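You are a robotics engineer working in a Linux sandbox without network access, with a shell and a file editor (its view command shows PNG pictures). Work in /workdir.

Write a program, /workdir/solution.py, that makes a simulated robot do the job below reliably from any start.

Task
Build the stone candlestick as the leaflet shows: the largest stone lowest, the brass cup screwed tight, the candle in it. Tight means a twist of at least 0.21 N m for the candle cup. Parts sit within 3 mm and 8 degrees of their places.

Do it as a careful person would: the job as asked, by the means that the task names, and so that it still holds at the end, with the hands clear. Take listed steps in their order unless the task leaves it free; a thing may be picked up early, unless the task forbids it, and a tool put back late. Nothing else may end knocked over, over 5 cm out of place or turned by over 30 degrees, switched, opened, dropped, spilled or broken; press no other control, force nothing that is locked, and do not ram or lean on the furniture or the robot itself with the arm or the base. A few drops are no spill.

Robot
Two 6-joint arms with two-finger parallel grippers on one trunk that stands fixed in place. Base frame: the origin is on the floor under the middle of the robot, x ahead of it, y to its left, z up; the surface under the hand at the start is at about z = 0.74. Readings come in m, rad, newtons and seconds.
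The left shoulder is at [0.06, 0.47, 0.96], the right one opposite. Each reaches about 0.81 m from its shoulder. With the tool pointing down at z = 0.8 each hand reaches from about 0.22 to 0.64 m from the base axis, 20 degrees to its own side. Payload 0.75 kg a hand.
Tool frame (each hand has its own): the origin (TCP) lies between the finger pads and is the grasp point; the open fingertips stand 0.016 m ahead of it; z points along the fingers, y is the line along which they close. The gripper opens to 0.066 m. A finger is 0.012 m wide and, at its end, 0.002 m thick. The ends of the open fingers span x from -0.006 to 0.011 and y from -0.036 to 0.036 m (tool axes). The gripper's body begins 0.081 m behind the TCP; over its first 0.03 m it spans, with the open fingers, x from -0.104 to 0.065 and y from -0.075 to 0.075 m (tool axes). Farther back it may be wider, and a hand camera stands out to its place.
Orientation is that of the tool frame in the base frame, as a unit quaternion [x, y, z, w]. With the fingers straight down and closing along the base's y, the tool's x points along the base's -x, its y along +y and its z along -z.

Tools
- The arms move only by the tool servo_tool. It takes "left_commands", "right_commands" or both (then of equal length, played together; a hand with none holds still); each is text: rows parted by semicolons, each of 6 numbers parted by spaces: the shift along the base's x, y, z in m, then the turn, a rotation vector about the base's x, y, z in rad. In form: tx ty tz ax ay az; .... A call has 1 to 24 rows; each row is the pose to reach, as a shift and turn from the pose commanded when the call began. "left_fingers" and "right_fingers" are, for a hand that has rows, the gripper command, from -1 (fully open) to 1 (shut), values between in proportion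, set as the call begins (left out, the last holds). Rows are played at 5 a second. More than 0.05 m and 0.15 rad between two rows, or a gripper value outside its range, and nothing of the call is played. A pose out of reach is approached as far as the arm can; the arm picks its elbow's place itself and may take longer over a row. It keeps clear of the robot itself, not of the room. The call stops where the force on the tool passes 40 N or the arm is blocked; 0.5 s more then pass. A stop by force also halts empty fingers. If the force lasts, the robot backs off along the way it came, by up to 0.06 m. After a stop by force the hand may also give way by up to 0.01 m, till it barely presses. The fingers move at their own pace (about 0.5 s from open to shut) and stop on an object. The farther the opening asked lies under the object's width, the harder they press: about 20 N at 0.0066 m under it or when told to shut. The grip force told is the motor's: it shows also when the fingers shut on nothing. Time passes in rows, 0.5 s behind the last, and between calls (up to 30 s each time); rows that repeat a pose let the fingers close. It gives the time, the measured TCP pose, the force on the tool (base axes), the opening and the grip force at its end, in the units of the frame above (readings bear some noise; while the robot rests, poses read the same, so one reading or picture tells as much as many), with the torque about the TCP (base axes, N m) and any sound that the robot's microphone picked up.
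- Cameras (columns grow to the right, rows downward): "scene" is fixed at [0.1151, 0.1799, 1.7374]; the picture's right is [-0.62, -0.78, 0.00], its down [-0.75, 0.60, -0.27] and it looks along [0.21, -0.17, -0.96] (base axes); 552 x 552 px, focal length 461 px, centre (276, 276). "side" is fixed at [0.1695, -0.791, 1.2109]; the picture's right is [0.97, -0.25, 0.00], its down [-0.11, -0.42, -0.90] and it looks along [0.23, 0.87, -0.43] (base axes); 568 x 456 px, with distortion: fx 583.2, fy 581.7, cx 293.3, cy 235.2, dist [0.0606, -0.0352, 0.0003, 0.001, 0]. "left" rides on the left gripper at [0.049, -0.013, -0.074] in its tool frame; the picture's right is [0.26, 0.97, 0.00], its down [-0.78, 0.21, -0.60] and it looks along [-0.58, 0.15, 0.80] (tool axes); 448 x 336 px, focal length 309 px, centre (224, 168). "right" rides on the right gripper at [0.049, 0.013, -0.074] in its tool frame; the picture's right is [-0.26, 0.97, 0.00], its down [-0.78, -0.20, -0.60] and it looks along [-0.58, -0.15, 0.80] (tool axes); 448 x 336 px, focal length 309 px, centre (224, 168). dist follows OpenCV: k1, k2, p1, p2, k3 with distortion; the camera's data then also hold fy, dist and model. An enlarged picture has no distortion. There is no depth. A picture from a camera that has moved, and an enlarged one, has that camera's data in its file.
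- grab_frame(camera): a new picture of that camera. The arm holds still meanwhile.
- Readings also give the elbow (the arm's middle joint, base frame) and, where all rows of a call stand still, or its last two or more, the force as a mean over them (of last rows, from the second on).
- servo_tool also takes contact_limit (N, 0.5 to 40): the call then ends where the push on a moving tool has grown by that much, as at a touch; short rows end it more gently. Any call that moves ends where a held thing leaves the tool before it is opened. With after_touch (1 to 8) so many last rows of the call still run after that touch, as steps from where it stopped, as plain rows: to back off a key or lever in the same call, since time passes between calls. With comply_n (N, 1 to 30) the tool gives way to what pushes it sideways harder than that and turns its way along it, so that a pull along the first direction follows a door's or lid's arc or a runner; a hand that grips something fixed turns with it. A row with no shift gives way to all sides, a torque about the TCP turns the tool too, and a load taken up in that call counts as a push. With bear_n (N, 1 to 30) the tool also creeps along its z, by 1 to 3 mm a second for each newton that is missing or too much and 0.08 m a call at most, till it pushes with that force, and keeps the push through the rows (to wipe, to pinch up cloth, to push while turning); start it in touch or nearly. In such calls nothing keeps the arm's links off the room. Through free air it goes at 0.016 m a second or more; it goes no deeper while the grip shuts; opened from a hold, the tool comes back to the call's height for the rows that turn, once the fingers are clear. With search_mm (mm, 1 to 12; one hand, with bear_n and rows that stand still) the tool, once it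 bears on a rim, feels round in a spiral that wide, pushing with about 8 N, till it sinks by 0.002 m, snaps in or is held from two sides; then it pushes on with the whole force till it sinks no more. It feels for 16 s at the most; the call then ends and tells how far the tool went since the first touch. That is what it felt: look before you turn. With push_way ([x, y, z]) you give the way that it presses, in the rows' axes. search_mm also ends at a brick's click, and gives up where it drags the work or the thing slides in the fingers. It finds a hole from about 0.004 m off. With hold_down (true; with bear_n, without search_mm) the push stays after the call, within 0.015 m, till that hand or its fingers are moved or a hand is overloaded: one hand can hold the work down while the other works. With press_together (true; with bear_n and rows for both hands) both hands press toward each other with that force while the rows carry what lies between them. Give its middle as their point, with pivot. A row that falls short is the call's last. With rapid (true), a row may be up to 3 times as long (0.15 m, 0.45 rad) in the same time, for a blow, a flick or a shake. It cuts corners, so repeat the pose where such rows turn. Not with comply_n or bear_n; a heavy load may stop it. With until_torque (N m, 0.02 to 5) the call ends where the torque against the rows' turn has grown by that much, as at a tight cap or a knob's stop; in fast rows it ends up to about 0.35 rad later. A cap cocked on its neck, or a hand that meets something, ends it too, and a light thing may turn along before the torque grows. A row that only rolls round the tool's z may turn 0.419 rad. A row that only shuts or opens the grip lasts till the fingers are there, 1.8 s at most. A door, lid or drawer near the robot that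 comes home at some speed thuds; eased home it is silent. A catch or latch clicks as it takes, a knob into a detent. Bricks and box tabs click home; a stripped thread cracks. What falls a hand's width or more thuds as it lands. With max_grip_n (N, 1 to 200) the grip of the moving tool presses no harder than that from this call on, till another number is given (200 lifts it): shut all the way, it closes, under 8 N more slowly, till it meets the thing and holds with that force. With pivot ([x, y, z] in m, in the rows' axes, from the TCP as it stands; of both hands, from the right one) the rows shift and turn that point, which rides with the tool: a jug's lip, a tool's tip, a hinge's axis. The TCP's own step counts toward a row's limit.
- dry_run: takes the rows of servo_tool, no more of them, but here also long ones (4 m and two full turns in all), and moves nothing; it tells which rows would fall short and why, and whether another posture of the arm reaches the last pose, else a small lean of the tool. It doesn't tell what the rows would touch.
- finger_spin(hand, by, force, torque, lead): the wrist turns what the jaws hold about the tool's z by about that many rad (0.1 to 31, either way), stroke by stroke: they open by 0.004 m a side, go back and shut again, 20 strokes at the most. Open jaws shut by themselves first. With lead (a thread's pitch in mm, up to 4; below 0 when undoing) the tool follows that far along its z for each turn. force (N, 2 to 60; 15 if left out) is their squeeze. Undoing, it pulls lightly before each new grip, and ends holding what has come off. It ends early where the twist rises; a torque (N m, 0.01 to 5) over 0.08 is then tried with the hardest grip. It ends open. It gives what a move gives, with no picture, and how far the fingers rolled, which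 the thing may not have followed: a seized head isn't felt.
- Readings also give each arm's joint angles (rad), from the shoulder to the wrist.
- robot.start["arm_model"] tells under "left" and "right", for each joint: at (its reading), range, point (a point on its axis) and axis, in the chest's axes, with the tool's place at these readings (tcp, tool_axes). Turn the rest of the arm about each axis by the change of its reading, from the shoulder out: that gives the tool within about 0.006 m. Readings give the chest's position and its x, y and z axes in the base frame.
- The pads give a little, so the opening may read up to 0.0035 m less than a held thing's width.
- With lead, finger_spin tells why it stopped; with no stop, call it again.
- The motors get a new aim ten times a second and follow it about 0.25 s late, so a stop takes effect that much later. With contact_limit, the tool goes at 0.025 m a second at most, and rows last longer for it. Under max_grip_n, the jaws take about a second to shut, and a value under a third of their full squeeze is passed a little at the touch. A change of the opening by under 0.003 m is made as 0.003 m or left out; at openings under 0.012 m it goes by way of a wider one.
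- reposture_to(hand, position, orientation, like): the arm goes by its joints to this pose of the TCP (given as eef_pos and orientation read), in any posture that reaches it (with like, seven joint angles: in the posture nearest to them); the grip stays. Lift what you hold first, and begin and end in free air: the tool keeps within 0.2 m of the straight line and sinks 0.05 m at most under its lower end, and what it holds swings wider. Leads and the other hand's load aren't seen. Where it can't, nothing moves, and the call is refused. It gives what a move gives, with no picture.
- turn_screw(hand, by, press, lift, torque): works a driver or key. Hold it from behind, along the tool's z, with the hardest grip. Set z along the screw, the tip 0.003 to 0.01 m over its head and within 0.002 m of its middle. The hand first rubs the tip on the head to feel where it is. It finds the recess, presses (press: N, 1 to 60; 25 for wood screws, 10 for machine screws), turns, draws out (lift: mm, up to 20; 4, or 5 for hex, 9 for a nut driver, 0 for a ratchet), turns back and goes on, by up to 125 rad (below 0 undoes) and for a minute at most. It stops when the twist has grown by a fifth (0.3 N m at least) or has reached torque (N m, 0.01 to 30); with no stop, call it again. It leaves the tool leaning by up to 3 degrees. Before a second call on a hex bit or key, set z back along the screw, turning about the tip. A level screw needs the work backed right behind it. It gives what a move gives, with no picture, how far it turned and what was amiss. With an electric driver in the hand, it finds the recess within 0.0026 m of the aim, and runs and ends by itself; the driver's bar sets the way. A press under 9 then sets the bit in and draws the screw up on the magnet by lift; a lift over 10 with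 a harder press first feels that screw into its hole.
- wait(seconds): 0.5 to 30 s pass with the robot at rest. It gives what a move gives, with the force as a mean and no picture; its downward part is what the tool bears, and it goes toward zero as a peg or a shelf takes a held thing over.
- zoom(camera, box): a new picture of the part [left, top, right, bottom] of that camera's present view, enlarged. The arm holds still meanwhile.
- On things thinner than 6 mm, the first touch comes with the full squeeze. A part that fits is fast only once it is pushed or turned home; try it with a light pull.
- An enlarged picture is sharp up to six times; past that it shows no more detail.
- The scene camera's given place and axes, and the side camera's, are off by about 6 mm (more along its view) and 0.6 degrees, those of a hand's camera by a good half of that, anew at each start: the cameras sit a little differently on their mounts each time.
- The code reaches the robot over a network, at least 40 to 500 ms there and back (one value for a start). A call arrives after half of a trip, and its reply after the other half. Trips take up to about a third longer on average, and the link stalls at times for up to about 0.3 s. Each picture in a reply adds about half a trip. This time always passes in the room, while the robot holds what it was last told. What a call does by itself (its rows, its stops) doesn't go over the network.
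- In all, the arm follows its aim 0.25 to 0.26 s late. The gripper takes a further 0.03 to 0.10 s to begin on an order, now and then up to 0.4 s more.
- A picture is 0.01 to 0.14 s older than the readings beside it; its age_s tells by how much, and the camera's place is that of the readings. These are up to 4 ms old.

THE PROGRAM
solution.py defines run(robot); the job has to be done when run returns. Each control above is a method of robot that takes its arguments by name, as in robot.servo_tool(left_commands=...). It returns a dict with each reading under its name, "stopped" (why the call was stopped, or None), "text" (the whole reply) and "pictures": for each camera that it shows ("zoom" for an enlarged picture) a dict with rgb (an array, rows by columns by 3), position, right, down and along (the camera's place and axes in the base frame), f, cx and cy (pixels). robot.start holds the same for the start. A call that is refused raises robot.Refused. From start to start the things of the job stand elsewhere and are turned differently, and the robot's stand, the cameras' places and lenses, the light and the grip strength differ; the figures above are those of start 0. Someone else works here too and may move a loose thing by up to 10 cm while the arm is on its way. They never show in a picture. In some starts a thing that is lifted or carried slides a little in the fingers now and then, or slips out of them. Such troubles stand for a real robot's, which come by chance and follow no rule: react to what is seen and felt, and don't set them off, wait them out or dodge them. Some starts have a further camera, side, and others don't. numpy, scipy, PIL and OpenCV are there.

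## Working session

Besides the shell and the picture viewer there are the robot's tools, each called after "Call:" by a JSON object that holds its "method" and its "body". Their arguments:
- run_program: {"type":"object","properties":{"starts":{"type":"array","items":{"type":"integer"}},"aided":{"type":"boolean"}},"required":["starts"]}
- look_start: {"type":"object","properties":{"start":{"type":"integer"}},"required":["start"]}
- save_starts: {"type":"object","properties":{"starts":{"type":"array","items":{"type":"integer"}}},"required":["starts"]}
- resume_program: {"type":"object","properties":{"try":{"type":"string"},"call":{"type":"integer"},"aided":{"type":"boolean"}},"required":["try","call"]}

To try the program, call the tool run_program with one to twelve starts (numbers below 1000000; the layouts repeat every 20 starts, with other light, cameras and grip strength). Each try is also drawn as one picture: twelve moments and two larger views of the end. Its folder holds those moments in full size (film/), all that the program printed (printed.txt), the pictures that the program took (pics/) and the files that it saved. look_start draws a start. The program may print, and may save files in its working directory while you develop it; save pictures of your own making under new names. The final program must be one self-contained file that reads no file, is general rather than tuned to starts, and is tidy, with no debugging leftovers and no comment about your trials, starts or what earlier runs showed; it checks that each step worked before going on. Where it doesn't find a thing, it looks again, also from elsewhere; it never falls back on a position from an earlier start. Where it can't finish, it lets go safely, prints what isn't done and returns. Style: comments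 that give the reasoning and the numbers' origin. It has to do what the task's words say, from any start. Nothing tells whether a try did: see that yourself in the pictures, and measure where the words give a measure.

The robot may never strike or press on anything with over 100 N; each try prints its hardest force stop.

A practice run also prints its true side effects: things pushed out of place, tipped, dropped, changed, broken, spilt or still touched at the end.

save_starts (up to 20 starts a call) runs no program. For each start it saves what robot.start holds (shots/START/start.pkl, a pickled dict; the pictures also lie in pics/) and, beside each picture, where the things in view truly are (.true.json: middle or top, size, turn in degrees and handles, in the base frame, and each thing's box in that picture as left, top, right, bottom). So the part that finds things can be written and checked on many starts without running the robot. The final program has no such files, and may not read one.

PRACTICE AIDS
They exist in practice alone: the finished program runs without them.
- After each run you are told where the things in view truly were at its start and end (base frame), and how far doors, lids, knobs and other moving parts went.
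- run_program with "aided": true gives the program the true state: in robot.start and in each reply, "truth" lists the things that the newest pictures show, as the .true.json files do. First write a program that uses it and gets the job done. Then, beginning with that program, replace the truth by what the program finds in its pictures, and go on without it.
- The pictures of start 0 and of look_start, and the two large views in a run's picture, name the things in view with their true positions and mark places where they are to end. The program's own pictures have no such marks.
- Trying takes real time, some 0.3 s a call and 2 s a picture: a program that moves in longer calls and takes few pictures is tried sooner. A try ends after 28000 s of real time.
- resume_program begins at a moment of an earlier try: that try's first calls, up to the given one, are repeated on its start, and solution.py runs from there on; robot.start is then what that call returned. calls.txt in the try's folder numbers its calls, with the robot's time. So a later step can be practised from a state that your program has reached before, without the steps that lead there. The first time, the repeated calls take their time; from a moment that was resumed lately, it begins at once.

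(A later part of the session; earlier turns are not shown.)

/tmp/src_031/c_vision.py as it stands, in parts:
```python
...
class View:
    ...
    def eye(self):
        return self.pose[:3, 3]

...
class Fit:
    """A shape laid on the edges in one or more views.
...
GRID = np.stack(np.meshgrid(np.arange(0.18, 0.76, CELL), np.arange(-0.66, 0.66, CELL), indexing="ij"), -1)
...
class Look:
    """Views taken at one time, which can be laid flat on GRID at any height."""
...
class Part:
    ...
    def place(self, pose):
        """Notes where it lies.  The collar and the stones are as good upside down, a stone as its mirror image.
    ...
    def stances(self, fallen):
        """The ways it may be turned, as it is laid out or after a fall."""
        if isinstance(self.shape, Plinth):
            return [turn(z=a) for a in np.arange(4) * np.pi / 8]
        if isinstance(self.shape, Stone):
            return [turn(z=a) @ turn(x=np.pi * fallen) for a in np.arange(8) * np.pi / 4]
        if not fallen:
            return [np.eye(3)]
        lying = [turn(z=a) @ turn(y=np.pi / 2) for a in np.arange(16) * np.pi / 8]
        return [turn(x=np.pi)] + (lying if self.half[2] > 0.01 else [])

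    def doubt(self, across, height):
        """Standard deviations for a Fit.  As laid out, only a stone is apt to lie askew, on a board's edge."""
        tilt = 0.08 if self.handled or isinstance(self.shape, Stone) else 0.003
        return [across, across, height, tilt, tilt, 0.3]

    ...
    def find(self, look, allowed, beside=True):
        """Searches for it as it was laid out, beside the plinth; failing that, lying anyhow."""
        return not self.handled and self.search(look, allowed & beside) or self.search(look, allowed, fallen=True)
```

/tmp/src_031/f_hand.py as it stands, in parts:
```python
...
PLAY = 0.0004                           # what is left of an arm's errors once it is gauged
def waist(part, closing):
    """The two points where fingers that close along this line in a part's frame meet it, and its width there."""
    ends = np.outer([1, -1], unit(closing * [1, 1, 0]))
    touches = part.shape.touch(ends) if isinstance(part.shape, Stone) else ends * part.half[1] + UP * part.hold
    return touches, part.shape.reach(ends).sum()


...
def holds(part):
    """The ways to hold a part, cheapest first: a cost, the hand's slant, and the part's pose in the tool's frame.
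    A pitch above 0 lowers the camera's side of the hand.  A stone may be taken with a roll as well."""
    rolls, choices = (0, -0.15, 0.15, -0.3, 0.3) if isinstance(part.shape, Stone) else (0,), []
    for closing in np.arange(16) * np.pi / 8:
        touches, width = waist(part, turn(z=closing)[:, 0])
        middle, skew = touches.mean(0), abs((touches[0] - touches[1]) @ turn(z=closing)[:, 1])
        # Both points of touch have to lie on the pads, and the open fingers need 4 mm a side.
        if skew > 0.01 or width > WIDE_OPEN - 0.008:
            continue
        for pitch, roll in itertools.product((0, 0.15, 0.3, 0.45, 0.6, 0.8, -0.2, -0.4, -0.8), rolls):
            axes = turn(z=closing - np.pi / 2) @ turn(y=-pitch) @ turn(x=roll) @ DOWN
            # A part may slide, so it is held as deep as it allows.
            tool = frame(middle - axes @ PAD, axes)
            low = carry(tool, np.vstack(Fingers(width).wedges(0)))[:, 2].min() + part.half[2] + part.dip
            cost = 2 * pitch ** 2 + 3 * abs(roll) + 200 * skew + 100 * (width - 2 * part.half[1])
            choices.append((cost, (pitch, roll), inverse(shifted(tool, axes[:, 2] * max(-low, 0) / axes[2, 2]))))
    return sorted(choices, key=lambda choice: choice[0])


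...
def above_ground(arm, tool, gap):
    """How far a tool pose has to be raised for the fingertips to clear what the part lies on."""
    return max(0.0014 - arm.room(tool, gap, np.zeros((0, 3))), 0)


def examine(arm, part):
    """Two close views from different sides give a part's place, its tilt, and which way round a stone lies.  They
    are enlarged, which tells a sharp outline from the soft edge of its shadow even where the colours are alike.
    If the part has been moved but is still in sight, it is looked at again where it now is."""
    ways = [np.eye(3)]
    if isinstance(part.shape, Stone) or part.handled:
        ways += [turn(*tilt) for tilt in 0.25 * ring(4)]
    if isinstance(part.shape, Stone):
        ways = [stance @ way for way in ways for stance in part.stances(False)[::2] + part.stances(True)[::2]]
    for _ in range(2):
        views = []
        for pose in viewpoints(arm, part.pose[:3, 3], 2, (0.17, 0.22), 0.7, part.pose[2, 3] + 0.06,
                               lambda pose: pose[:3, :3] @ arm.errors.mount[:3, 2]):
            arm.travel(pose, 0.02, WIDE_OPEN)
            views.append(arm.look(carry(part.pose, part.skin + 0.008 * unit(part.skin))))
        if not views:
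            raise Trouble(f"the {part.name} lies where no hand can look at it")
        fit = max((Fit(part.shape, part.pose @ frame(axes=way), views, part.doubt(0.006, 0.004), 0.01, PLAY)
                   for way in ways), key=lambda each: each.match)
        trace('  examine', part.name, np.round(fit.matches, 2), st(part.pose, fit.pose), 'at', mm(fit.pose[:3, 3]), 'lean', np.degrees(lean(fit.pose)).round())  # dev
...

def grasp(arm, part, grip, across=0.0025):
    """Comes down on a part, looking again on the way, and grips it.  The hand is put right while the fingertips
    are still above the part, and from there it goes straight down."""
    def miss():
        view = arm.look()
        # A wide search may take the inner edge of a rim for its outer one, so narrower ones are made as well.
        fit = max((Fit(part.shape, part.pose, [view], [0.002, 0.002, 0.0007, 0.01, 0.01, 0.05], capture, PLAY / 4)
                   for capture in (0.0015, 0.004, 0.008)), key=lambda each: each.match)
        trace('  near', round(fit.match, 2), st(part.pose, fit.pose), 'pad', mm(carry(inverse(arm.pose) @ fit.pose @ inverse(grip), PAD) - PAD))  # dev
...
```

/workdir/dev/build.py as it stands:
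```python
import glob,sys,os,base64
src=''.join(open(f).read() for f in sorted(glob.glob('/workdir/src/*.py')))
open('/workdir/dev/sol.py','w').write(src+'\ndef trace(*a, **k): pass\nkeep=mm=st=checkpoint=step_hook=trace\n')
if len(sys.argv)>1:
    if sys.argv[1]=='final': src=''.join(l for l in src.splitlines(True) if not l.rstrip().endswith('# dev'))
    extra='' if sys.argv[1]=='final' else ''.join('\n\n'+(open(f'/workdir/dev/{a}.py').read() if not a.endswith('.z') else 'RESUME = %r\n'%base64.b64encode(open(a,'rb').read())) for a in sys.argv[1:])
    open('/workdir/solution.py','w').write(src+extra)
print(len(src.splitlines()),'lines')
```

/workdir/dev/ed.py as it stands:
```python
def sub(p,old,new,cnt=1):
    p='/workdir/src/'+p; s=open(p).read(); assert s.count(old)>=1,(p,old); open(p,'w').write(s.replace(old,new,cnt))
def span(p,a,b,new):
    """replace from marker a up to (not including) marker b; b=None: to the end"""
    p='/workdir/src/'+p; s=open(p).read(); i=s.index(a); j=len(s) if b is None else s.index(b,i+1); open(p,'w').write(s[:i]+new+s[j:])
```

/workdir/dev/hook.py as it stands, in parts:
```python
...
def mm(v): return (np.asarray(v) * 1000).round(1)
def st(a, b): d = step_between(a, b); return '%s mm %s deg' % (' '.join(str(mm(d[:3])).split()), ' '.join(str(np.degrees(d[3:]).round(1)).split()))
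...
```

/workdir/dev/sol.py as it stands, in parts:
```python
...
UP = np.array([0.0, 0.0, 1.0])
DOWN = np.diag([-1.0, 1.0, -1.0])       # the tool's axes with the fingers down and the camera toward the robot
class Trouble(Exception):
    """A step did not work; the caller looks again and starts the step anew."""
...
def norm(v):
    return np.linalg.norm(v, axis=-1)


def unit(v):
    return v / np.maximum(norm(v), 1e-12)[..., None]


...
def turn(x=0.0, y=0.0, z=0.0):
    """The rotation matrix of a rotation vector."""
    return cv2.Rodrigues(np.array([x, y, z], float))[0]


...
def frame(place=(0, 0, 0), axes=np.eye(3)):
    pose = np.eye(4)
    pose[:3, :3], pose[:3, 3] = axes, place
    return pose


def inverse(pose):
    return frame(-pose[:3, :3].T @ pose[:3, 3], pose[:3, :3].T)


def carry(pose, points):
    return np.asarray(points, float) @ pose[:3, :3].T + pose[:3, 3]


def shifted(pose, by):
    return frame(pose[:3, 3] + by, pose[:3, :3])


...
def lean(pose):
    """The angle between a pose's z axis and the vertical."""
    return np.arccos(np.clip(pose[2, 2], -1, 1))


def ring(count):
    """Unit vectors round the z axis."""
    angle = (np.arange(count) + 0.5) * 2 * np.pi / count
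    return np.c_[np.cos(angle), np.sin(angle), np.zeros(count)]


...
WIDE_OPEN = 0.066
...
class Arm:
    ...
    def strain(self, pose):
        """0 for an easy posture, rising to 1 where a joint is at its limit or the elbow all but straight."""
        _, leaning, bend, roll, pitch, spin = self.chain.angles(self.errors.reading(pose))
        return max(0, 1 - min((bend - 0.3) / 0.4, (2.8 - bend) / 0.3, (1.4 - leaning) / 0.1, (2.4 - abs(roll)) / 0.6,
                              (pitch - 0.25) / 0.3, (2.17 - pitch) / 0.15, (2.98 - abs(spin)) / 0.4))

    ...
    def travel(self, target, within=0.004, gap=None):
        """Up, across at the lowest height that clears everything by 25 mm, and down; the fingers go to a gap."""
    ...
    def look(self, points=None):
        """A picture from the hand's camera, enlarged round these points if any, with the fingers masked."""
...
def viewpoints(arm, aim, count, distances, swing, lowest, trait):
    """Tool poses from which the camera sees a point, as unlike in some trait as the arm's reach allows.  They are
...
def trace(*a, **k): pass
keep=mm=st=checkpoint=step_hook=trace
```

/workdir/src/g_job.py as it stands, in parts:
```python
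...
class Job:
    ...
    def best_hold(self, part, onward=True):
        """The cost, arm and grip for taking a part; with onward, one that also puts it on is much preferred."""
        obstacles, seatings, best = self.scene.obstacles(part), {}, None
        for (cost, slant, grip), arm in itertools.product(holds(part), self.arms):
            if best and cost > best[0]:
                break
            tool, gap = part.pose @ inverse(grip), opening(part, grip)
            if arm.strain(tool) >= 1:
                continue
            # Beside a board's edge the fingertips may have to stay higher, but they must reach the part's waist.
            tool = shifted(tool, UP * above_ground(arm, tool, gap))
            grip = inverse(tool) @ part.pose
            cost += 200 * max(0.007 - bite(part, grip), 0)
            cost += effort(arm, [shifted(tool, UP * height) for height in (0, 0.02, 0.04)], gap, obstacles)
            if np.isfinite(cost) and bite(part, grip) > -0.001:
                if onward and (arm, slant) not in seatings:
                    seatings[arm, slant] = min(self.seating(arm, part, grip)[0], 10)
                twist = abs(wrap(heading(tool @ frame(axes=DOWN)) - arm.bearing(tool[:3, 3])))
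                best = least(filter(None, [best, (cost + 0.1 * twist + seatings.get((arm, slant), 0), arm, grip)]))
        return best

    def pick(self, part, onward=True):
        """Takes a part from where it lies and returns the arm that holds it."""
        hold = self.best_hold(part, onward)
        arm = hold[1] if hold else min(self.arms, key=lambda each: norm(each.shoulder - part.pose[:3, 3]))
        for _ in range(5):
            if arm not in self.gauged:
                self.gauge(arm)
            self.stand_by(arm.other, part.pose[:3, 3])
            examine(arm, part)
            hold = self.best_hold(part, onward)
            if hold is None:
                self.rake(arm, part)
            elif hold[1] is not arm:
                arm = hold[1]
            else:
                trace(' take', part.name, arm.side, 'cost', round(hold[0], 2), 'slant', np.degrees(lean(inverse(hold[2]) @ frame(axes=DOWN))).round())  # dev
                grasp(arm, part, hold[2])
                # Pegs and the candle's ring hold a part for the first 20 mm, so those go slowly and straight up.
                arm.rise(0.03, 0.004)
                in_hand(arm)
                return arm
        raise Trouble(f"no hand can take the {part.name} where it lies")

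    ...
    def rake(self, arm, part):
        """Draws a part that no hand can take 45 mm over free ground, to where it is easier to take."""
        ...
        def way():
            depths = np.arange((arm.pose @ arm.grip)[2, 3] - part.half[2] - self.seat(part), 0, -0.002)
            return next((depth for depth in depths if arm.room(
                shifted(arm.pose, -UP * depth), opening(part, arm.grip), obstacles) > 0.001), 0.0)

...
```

```bash
cd /workdir && python3 - <<'E'
import sys; sys.path.insert(0,'dev')
from ed import *
sub('f_hand.py','''    A pitch above 0 lowers the camera's side of the hand.  A stone may be taken with a roll as well."""
    rolls, choices = (0, -0.15, 0.15, -0.3, 0.3) if isinstance(part.shape, Stone) else (0,), []
''','''    A pitch above 0 lowers the camera's side of the hand.  A stone may be taken with a roll as well.  A part that
    lies on its side is taken so slanted that it can be held upright with a like slant the other way."""
    rolls, choices = (0, -0.15, 0.15, -0.3, 0.3) if isinstance(part.shape, Stone) else (0,), []
    pitches = (0, 0.15, 0.3, 0.45, 0.6, 0.8, -0.2, -0.4, -0.8)
    if lean(part.pose) > 1:
        pitches = 0.8, 1.0, 1.3, -0.8, -1.0, -1.3
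''')
sub('f_hand.py','itertools.product((0, 0.15, 0.3, 0.45, 0.6, 0.8, -0.2, -0.4, -0.8), rolls)','itertools.product(pitches, rolls)')
sub('f_hand.py','''        ways = [stance @ way for way in ways for stance in part.stances(False)[::2] + part.stances(True)[::2]]
''','''        ways = [stance @ way for way in ways for stance in part.stances(False)[::2] + part.stances(True)[::2]]
    elif part.handled:      # from afar its two ends look alike
        ways += [turn(x=np.pi) @ way for way in ways]
''')
sub('g_job.py','''            if arm.strain(tool) >= 1:
                continue
            # Beside a board's edge the fingertips may have to stay higher, but they must reach the part's waist.
            tool = shifted(tool, UP * above_ground(arm, tool, gap))
            grip = inverse(tool) @ part.pose
''','''            if arm.strain(tool) >= 1 or lean(tool @ frame(axes=DOWN)) > 1:
                continue
            # Beside a board's edge the fingertips may have to stay higher, but they must reach the part's waist.
            lift = UP * above_ground(arm, tool, gap)
            if abs(lift @ tool[:3, 0]) > 0.005:
                continue
            tool = shifted(tool, lift)
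            grip = inverse(tool) @ part.pose
''')
sub('g_job.py','''            hold = self.best_hold(part, onward)
            if hold is None:
                self.rake(arm, part)
''','''            if lean(part.pose) > 2.2:
                raise Trouble(f"the {part.name} lies upside down")
            hold = self.best_hold(part, onward)
            if hold is None:
                self.rake(arm, part)
''')
E
python3 dev/build.py; sed -n 1,148p src/c_vision.py; grep -A22 "LANDED.*4[34]" runs/030_start24/trace.txt | cut -c1-160 | head -40
```

```text
1957 lines


# ------------------------------------------------------------------------------------------------- pictures

def camera_pose(picture):
    axes = np.array([picture["right"], picture["down"], picture["along"]], float).T
    return frame(picture["position"], Rotation.from_matrix(axes).as_matrix())


def sample(image, pixels):
    """The image's values at these places; a pixel's middle lies at +0.5."""
    flat = (pixels.reshape(len(pixels), -1, 2) - 0.5).astype(np.float32)
    values = cv2.remap(image, flat[..., 0], flat[..., 1], cv2.INTER_LINEAR, borderMode=cv2.BORDER_REPLICATE)
    return values.reshape(pixels.shape[:-1] + image.shape[2:])


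class View:
    """A picture with its camera's pose, and a mask of the pixels that nothing is known to hide."""

    def __init__(self, picture, pose):
        self.rgb = np.asarray(picture["rgb"])[..., :3]
        self.image = cv2.GaussianBlur(self.rgb.astype(np.float32), (0, 0), 0.8)
        self.pose, self.focal, self.centre = pose, picture["f"], np.array([picture["cx"], picture["cy"]])
        self.open = np.ones(self.rgb.shape[:2], np.float32)
        self.open[:3] = self.open[-3:] = self.open[:, :3] = self.open[:, -3:] = 0

    @property
    def eye(self):
        return self.pose[:3, 3]

    def pixels(self, points):
        local = carry(inverse(self.pose), points)
        return self.centre + self.focal * local[..., :2] / np.maximum(local[..., 2:], 0.005)

    def hide(self, points, margin=3):
        """Masks the convex hull of these points."""
        hull = cv2.convexHull(np.clip(self.pixels(points), -9000, 9000).astype(np.int32))
        cv2.fillConvexPoly(self.open, hull, 0)
        cv2.polylines(self.open, [hull], True, 0, 2 * margin)

    def without(self, *bodies):
        """A copy of the view with these sets of points hidden."""
        view = copy.copy(self)
        view.open = self.open.copy()
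        for points in bodies:
            view.hide(points)
        return view

    def sites(self, points, normals):
        """Where edge points fall, which way their edges face there, and the pixels to a metre that way."""
        pixels = self.pixels(points)
        facing = (self.pixels(points + 1e-5 * normals) - pixels) / 1e-5
        return pixels, unit(facing), norm(facing)

    def edges(self, pixels, facing, kinds, reach):
        """The likeliest edge within reach (pixels) of each site: how far out it lies and its contrast."""
        offsets = np.arange(-reach - 1.5, reach + 1.6, 0.5)
        line = pixels[:, None] + facing[:, None] * offsets[:, None]
        sideways = facing[:, None, ::-1] * [1, -1]
        profile = sum(sample(self.image, line + k * sideways) for k in (-1.5, 0, 1.5)) / 3
        slope, offsets = profile[:, 2:] - profile[:, :-2], offsets[1:-1]
        strength = np.where(kinds[:, None] == RIM, norm(slope) / 3 ** 0.5, slope.mean(-1) * kinds[:, None])
        # Contrast is taken against the local brightness, so that dark and bright pictures count alike.
        contrast = strength / (profile[:, 1:-1].mean(-1) + 30) * sample(self.open, line[:, 1:-1])
        peak = (strength[:, 1:-1] >= strength[:, :-2]) & (strength[:, 1:-1] >= strength[:, 2:])
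        rank = np.sqrt(np.maximum(contrast[:, 1:-1], 0)) * peak * np.exp(-0.5 * (offsets[1:-1] / reach) ** 2)
        rows, best = np.arange(len(pixels)), rank.argmax(1) + 1
        before, at, after = strength[rows, best - 1], strength[rows, best], strength[rows, best + 1]
        fine = np.clip(0.25 * (before - after) / np.minimum(before - 2 * at + after, -1e-6), -0.25, 0.25)
        return offsets[best] + fine, contrast[rows, best] * (rank.max(1) > 0)


class Fit:
    """A shape laid on the edges in one or more views.

    doubt gives the standard deviations of the guess along and about the three axes, and capture how far off its
    outline may lie.  With play, each view may see the shape shifted by about so much, and swollen by half of it.
    pose is the result, spread its covariance, and match the share of the outline in sight that lies on an edge
    (matches has it for each view).
    """

    def __init__(self, shape, guess, views, doubt, capture=0.004, play=1e-6):
        self.pose, slack = guess, np.zeros((len(views), 4))
        prior = np.diag(1 / np.square(np.r_[doubt, np.tile([play, play, play, play / 2], len(views))]))
        # The search narrows to 2 px, or to 0.4 mm in a close view, where the shapes are the coarser of the two.
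        pixel = np.array([norm(view.eye - guess[:3, 3]) / view.focal for view in views])
        last = np.maximum(2 * pixel, 0.0004)
        rounds = 4 + int(2 * np.log2(max(capture / last.min(), 1)))
        for reaches in [*np.geomspace(np.maximum(capture, last), last, rounds), last]:
            shared, own, misses, contrast = zip(*(self.measure(shape, *each) for each in zip(views, reaches, slack)))
            owner = np.repeat(np.arange(len(views)), [len(each) for each in misses])
            slopes = np.c_[np.vstack(shared), block_diag(*own)]
            misses, contrast = np.hstack(misses), np.hstack(contrast)
            # Edges under a contrast of 1 % are grain; from 4 % on they are as good as they get.
            weights = np.clip((contrast - 0.01) / 0.03, 0, 1) / (last[owner] / 5) ** 2
            back, step = np.r_[step_between(self.pose, guess), -slack.ravel()], np.zeros(len(prior))
            for share in (2, 3, 4, 4):
                robust = weights / (1 + ((misses - slopes @ step) * share / reaches[owner]) ** 2)
                information = slopes.T @ (slopes * robust[:, None]) + prior
                step = np.linalg.solve(information, slopes.T @ (robust * misses) + prior @ back)
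            self.pose, slack = nudged(self.pose, step[:6]), slack + step[6:].reshape(-1, 4)
        self.spread, self.seen = np.linalg.inv(information)[:6, :6], len(misses)
        close = np.exp(-0.5 * ((misses - slopes @ step) / (0.4 * last[owner])) ** 2)
        close *= np.clip((contrast - 0.005) / 0.01, 0, 1)
        self.match = close.sum() / max(self.seen, 30)
        self.matches = [close[owner == index].sum() / max((owner == index).sum(), 20) for index in range(len(views))]

    def measure(self, shape, view, reach, slack):
        """For the outline's points in sight: how they move with the pose and with the slack, how far out the
        nearest edge lies, and its contrast."""
        points, normals, kinds = shape.outline(carry(inverse(self.pose), view.eye))
        arms, normals = points @ self.pose[:3, :3].T, normals @ self.pose[:3, :3].T
        pixels, facing, scales = view.sites(arms + self.pose[:3, 3] + slack[:3] + slack[3] * normals, normals)
        offsets, contrast = view.edges(pixels, facing, kinds, round(min(reach * np.median(scales), 60)))
        seen = sample(view.open, pixels) > 0.99
        return (np.c_[normals, np.cross(arms, normals)][seen], np.c_[normals, np.ones(len(normals))][seen],
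                (offsets / scales)[seen], contrast[seen])


# ------------------------------------------------------------------------------------------------- finding things
# Colours are compared as tones: the logarithms of brightness, red over green and green over blue, each taken
# against the table's wood in the same picture.  That takes out the light and the camera's cast.
BOARD_TONE, BOARD_HEIGHT = np.array([-0.10, -0.37, -0.31]), 0.008
CELL, UNSEEN = 0.002, 9
GRID = np.stack(np.meshgrid(np.arange(0.18, 0.76, CELL), np.arange(-0.66, 0.66, CELL), indexing="ij"), -1)


def tones(rgb):
    red, green, blue = np.moveaxis(np.log(rgb + 8.0), -1, 0)
    return np.stack([(red + green + blue) / 3, red - green, green - blue], -1)


def cell_of(points):
    index = np.round((np.asarray(points)[..., :2] - GRID[0, 0]) / CELL).astype(int)
    return tuple(np.moveaxis(np.clip(index, 0, np.array(GRID.shape[:2]) - 1), -1, 0))


def disc_mean(values, radius):
    size = 2 * round(radius / CELL) + 1
    disc = cv2.getStructuringElement(cv2.MORPH_ELLIPSE, (size, size)).astype(np.float32)
    return cv2.filter2D(values.astype(np.float32), -1, disc / disc.sum())


def ring_mean(values, inner, outer):
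    return (disc_mean(values, outer) * outer ** 2 - disc_mean(values, inner) * inner ** 2) / (outer ** 2 - inner ** 2)


def grown(mask, radius):
379 LANDED ([0.44, -0.255, 0.757], 0) seen (array([433.8, -265.7, 757.6]), np.float64(104.0))
388   examine cup [0.42 0.31] [3.9 -1.8 2. ] mm [15.4 -12.5 29.5] deg at [437.7 -267.5 759.6] lean 85.0
395   examine cup [0.32 0.42] [-0.5 1.3 0.8] mm [0.1 4.4 22.8] deg at [438.4 -261.8 764.9] lean 166.0
396 TROUBLE the cup is not where it was 
407 survey [390.8 -34.9] missing []
411   watch 0.87 [2. -0.2 1.9] mm [0.2 -0. -0.2] deg
411   on rod cup 0.29 0.02 [0.7 0.1 0.5] mm [0.1 -0. -0. ] deg
411       truth [50. -229. 757.] tilt 0
420   examine cup [0.77 0.75] [2. 0.2 0. ] mm [0.2 0. 0.1] deg at [438.7 -264. 757. ] lean 0.0
420  take cup right cost 0.25 slant 9.0
424   near 0.87 [0.5 -0.5 0. ] mm [0.1 0.2 0. ] deg pad [7.8 2.4 39.5]
426    land [-0.5 2.2 2.5] [0.1 1. 0.6]
429   near 0.89 [-0.1 0.1 -0.1] mm [-0.3 -0.3 -0. ] deg pad [-0.4 -0.2 -0.3]
429   waist in tool [2.6 -0.2 3.7]
433   in hand 0.91 [-0.3 0. -0.1] mm [-0.2 0.1 0. ] deg gap 27.8
437   in hand 0.89 [-0. -0.1 0.1] mm [0.1 0. -0. ] deg gap 27.8
438   watch 0.91 [-0.8 0.1 -0. ] mm [-0.1 0. 0.1] deg
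438 RECOVERED cup truth tilt 0
438  put down cup [410. -202. 757.] cost 0.6 4
442   in hand 0.91 [0.1 0. -0.2] mm [0. -0. -0.] deg gap 27.8
444    land [1.9 2.9 2.6] [-0.1 0.5 -0.5]
448 == drip dish
455   examine drip dish [0.8 0.75] [1.1 -1.8 -0.8] mm [0.2 0.2 0. ] deg at [452.2 -330.8 759.7] lean 0.0
--
479 LANDED ([0.481, -0.131, 0.744], 180) seen (array([481.1, -139.6, 745.7]), np.float64(177.0))
490   examine drip dish [0.42 0.67] [0.4 -1.2 -1.6] mm [2.4 1.6 2.5] deg at [481.5 -140.8 744. ] lean 178.0
502   examine drip dish [0.63 0.45] [-0.9 -0.9 -0.2] mm [1.4 -3.8 -0.6] deg at [480.2 -141.1 745.6] lean 177.0
503 TROUBLE the drip dish is not where it was 
512 survey [390.8 -34.9] missing []
516   watch 0.87 [0.8 -0.1 1.5] mm [0.1 0.1 -0.1] deg
516   on rod drip dish 0.31 0.01 [-0.1 -0. 7.9] mm [-0.2 0.4 0. ] deg
516       truth [91. -105. 744.] tilt 180
527   examine drip dish [0.6 0.7] [0.5 -0.8 -1.2] mm [2.7 0.8 -2.4] deg at [481.7 -140.4 744.5] lean 179.0
527 TROUBLE no hand can take the drip dish where it lies 
536 survey [390.8 -34.9] missing []
540   watch 0.87 [1.2 0. 1.2] mm [0.1 0.1 -0.2] deg
540   on rod drip dish 0.32 0.01 [-0.1 0. 8.1] mm [-0.6 0.1 0.4] deg
540       truth [91. -105. 744.] tilt 180
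551   examine drip dish [0.52 0.69] [1.1 -0.4 -1.6] mm [2.6 1.2 -0.7] deg at [482.2 -140. 744.1] lean 179.0
551 TROUBLE no hand can take the drip dish where it lies 
```

```bash
cd /workdir && python3 - <<'E'
import sys; sys.path.insert(0,'dev')
from ed import *
span('f_hand.py','def examine(arm, part):','def grasp(','''def guesses(part):
    """The poses that a part may have, given how it was seen from afar."""
    ways, stone = [np.eye(3)], isinstance(part.shape, Stone)
    if stone or part.handled:
        ways += [turn(*tilt) for tilt in 0.25 * ring(4)]
    if stone:
        ways = [stance @ way for way in ways for stance in part.stances(False)[::2] + part.stances(True)[::2]]
    elif part.handled:
        ways += [turn(x=np.pi)] + [part.pose[:3, :3].T @ stance for stance in part.stances(False) + part.stances(True)]
    return [part.pose @ frame(axes=way) for way in ways]


def examine(arm, part):
    """Two close views from different sides give a part's place, its tilt, and which way round it lies.  They are
    enlarged, which tells a sharp outline from the soft edge of its shadow even where the colours are alike.  If
    the part has been moved but is still in sight, it is looked at again where it now is."""
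    for _ in range(2):
        views = []
        for pose in viewpoints(arm, part.pose[:3, 3], 2, (0.17, 0.22), 0.7, part.pose[2, 3] + 0.06,
                               lambda pose: pose[:3, :3] @ arm.errors.mount[:3, 2]):
            arm.travel(pose, 0.02, WIDE_OPEN)
            views.append(arm.look(carry(part.pose, part.skin + 0.008 * unit(part.skin))))
        if not views:
            raise Trouble(f"the {part.name} lies where no hand can look at it")
        fit = max((Fit(part.shape, guess, views, part.doubt(0.006, 0.004), 0.01, PLAY) for guess in guesses(part)),
                  key=lambda each: each.match)
        trace('  examine', part.name, np.round(fit.matches, 2), st(part.pose, fit.pose), 'at', mm(fit.pose[:3, 3]), 'lean', np.degrees(lean(fit.pose)).round())  # dev
        for view in views: keep('exam', view, part=part.name, fit=fit.pose)  # dev
        if fit.match > 0.58 and min(fit.matches) > 0.4:
            part.place(fit.pose)
            return
        fit = part.find(Look([arm.look()]), norm(GRID - part.pose[:2, 3]) < 0.05)
        if not fit:
            break
        part.place(fit.pose)
    raise Trouble(f"the {part.name} is not where it was")


''')
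sub('c_vision.py','(lying if self.half[2] > 0.01 else [])','(lying if self.half[2] > self.half[0] / 4 else [])')
E
python3 dev/build.py hook x12; grep -n "LANDED\|RECOVERED\|TROUBLE" runs/030_start24/trace.txt | tail -12 | cut -c1-150; sed -n 1,190p src/b_shapes.py | grep -n "class Turned" -A62
```

```text
1962 lines
123:527 TROUBLE no hand can take the drip dish where it lies 
129:551 TROUBLE no hand can take the drip dish where it lies 
152:684 TROUBLE no hand can take the drip dish where it lies 
158:711 TROUBLE the drip dish is not where it was 
159:711 NOT RECOVERED drip dish
174:760 LANDED ([0.438, -0.121, 0.753], 44) seen None
180:782 TROUBLE the right hand met something on its way 
186:812 TROUBLE the collar is not where it was 
192:842 TROUBLE the collar is not where it was 
198:870 TROUBLE the collar is not where it was 
204:898 TROUBLE the collar is not where it was 
205:898 NOT RECOVERED collar
139:class Turned:
140-    """A turned part, given by its cross-section: corners (radius, height) in mm, anticlockwise, about an origin
141-    on the axis at half height.  Of a plain part only the silhouette counts, less the foot, which a socket hides."""
142-    cell = 0.0001
143-
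144-    def __init__(self, section, plain=False):
145-        self.section, self.plain = np.array(section) / 1000, plain
146-        self.half = np.array([self.section[:, 0].max()] * 2 + [self.section[:, 1].max()])
147-        self.solid = np.zeros((int(2 * self.half[2] / self.cell) + 5, int(self.half[0] / self.cell) + 5), np.uint8)
148-        cv2.fillPoly(self.solid, [np.round(self.cells(self.section)).astype(np.int32)], 1)
149-        self.solid = cv2.erode(self.solid, np.ones((3, 3)))
150-
151-    def cells(self, places):
152-        return (places + [0, self.half[2]]) / self.cell + [0, 1]
153-
154-    def reach(self, directions):
155-        return (np.stack([norm(directions[..., :2]), directions[..., 2]], -1) @ self.section.T).max(-1)
156-
157-    def skin(self):
158-        ends = zip(self.section, np.roll(self.section, 1, 0))
159-        places = np.vstack([np.linspace(a, b, int(norm(b - a) / 0.006) + 1, endpoint=False) for a, b in ends])
160-        return np.vstack([ring(int(radius / 0.001) + 1) * radius + UP * height for radius, height in places])
161-
162-    def in_sight(self, points, eye):
163-        path = points[:, None] + unit(eye - points)[:, None] * np.geomspace(0.0004, 0.07, 50)[:, None]
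164-        cells = self.cells(np.stack([norm(path[..., :2]), path[..., 2]], -1)).round().astype(int)
165-        cells = np.clip(cells, 0, np.array(self.solid.shape[::-1]) - 1)
166-        return ~self.solid[cells[..., 1], cells[..., 0]].any(1)
167-
168-    def outline(self, eye):
169-        sides = np.roll(self.section, -1, 0) - self.section
170-        faces = unit(sides[:, ::-1] * [1, -1])      # outward normals of the sides that begin at each corner
171-        pieces = []
172-        for (radius, height), side, face, last in zip(self.section, sides, faces, np.roll(faces, 1, 0)):
173-            if radius > 0.003 and not (self.plain and height < 0):
174-                out = ring(max(int(radius / 0.00035), 24))
175-                points = out * radius + UP * height
176-                facing = [((out * f[0] + UP * f[1]) * (eye - points)).sum(-1) > 0 for f in (face, last)]
177-                keep = (facing[0] != facing[1]) if self.plain else (facing[0] | facing[1])
178-                points, out = points[keep], out[keep]
179-                pieces.append((points, edge_normals(points, np.cross(UP, out), out, eye)))
180-            # An outer wall's silhouette lies where its normal is square to the line of sight.
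181-            cosine = (radius + face[1] * (height - eye[2]) / max(face[0], 1e-6)) / max(norm(eye[:2]), 1e-6)
182-            if face[0] > 0.1 and radius > 0.003 and abs(cosine) < 0.95:
183-                count = np.clip(int(norm(side) / 0.002), 1, 12)     # a long shaft must not outweigh its ends
184-                along = [radius, height] + np.outer((np.arange(count) + 0.5) / count, side)
185-                for angle in np.arctan2(eye[1], eye[0]) + np.arccos(cosine) * np.array([-1, 1]):
186-                    basis = np.array([[np.cos(angle), np.sin(angle), 0], UP])
187-                    pieces.append((along @ basis, np.tile(face @ basis, (count, 1))))
188-        points, normals, kinds = joined([(*piece, RIM) for piece in pieces])
189-        keep = self.in_sight(points, eye)
190-        return points[keep], normals[keep], kinds[keep]
```

```bash
cd /workdir && python3 - <<'E'
import sys; sys.path.insert(0,'dev')
from ed import *
sub('b_shapes.py','not (self.plain and height < 0):','not (self.plain and height < 0 < eye[2]):')
sub('b_shapes.py','only the silhouette counts, less the foot, which a socket hides."""','only the silhouette counts; from above, a socket may hide its foot."""')
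E
awk 'length>120 && !/# dev$/' src/*.py; python3 dev/build.py hook x12
```

```text
1962 lines
```

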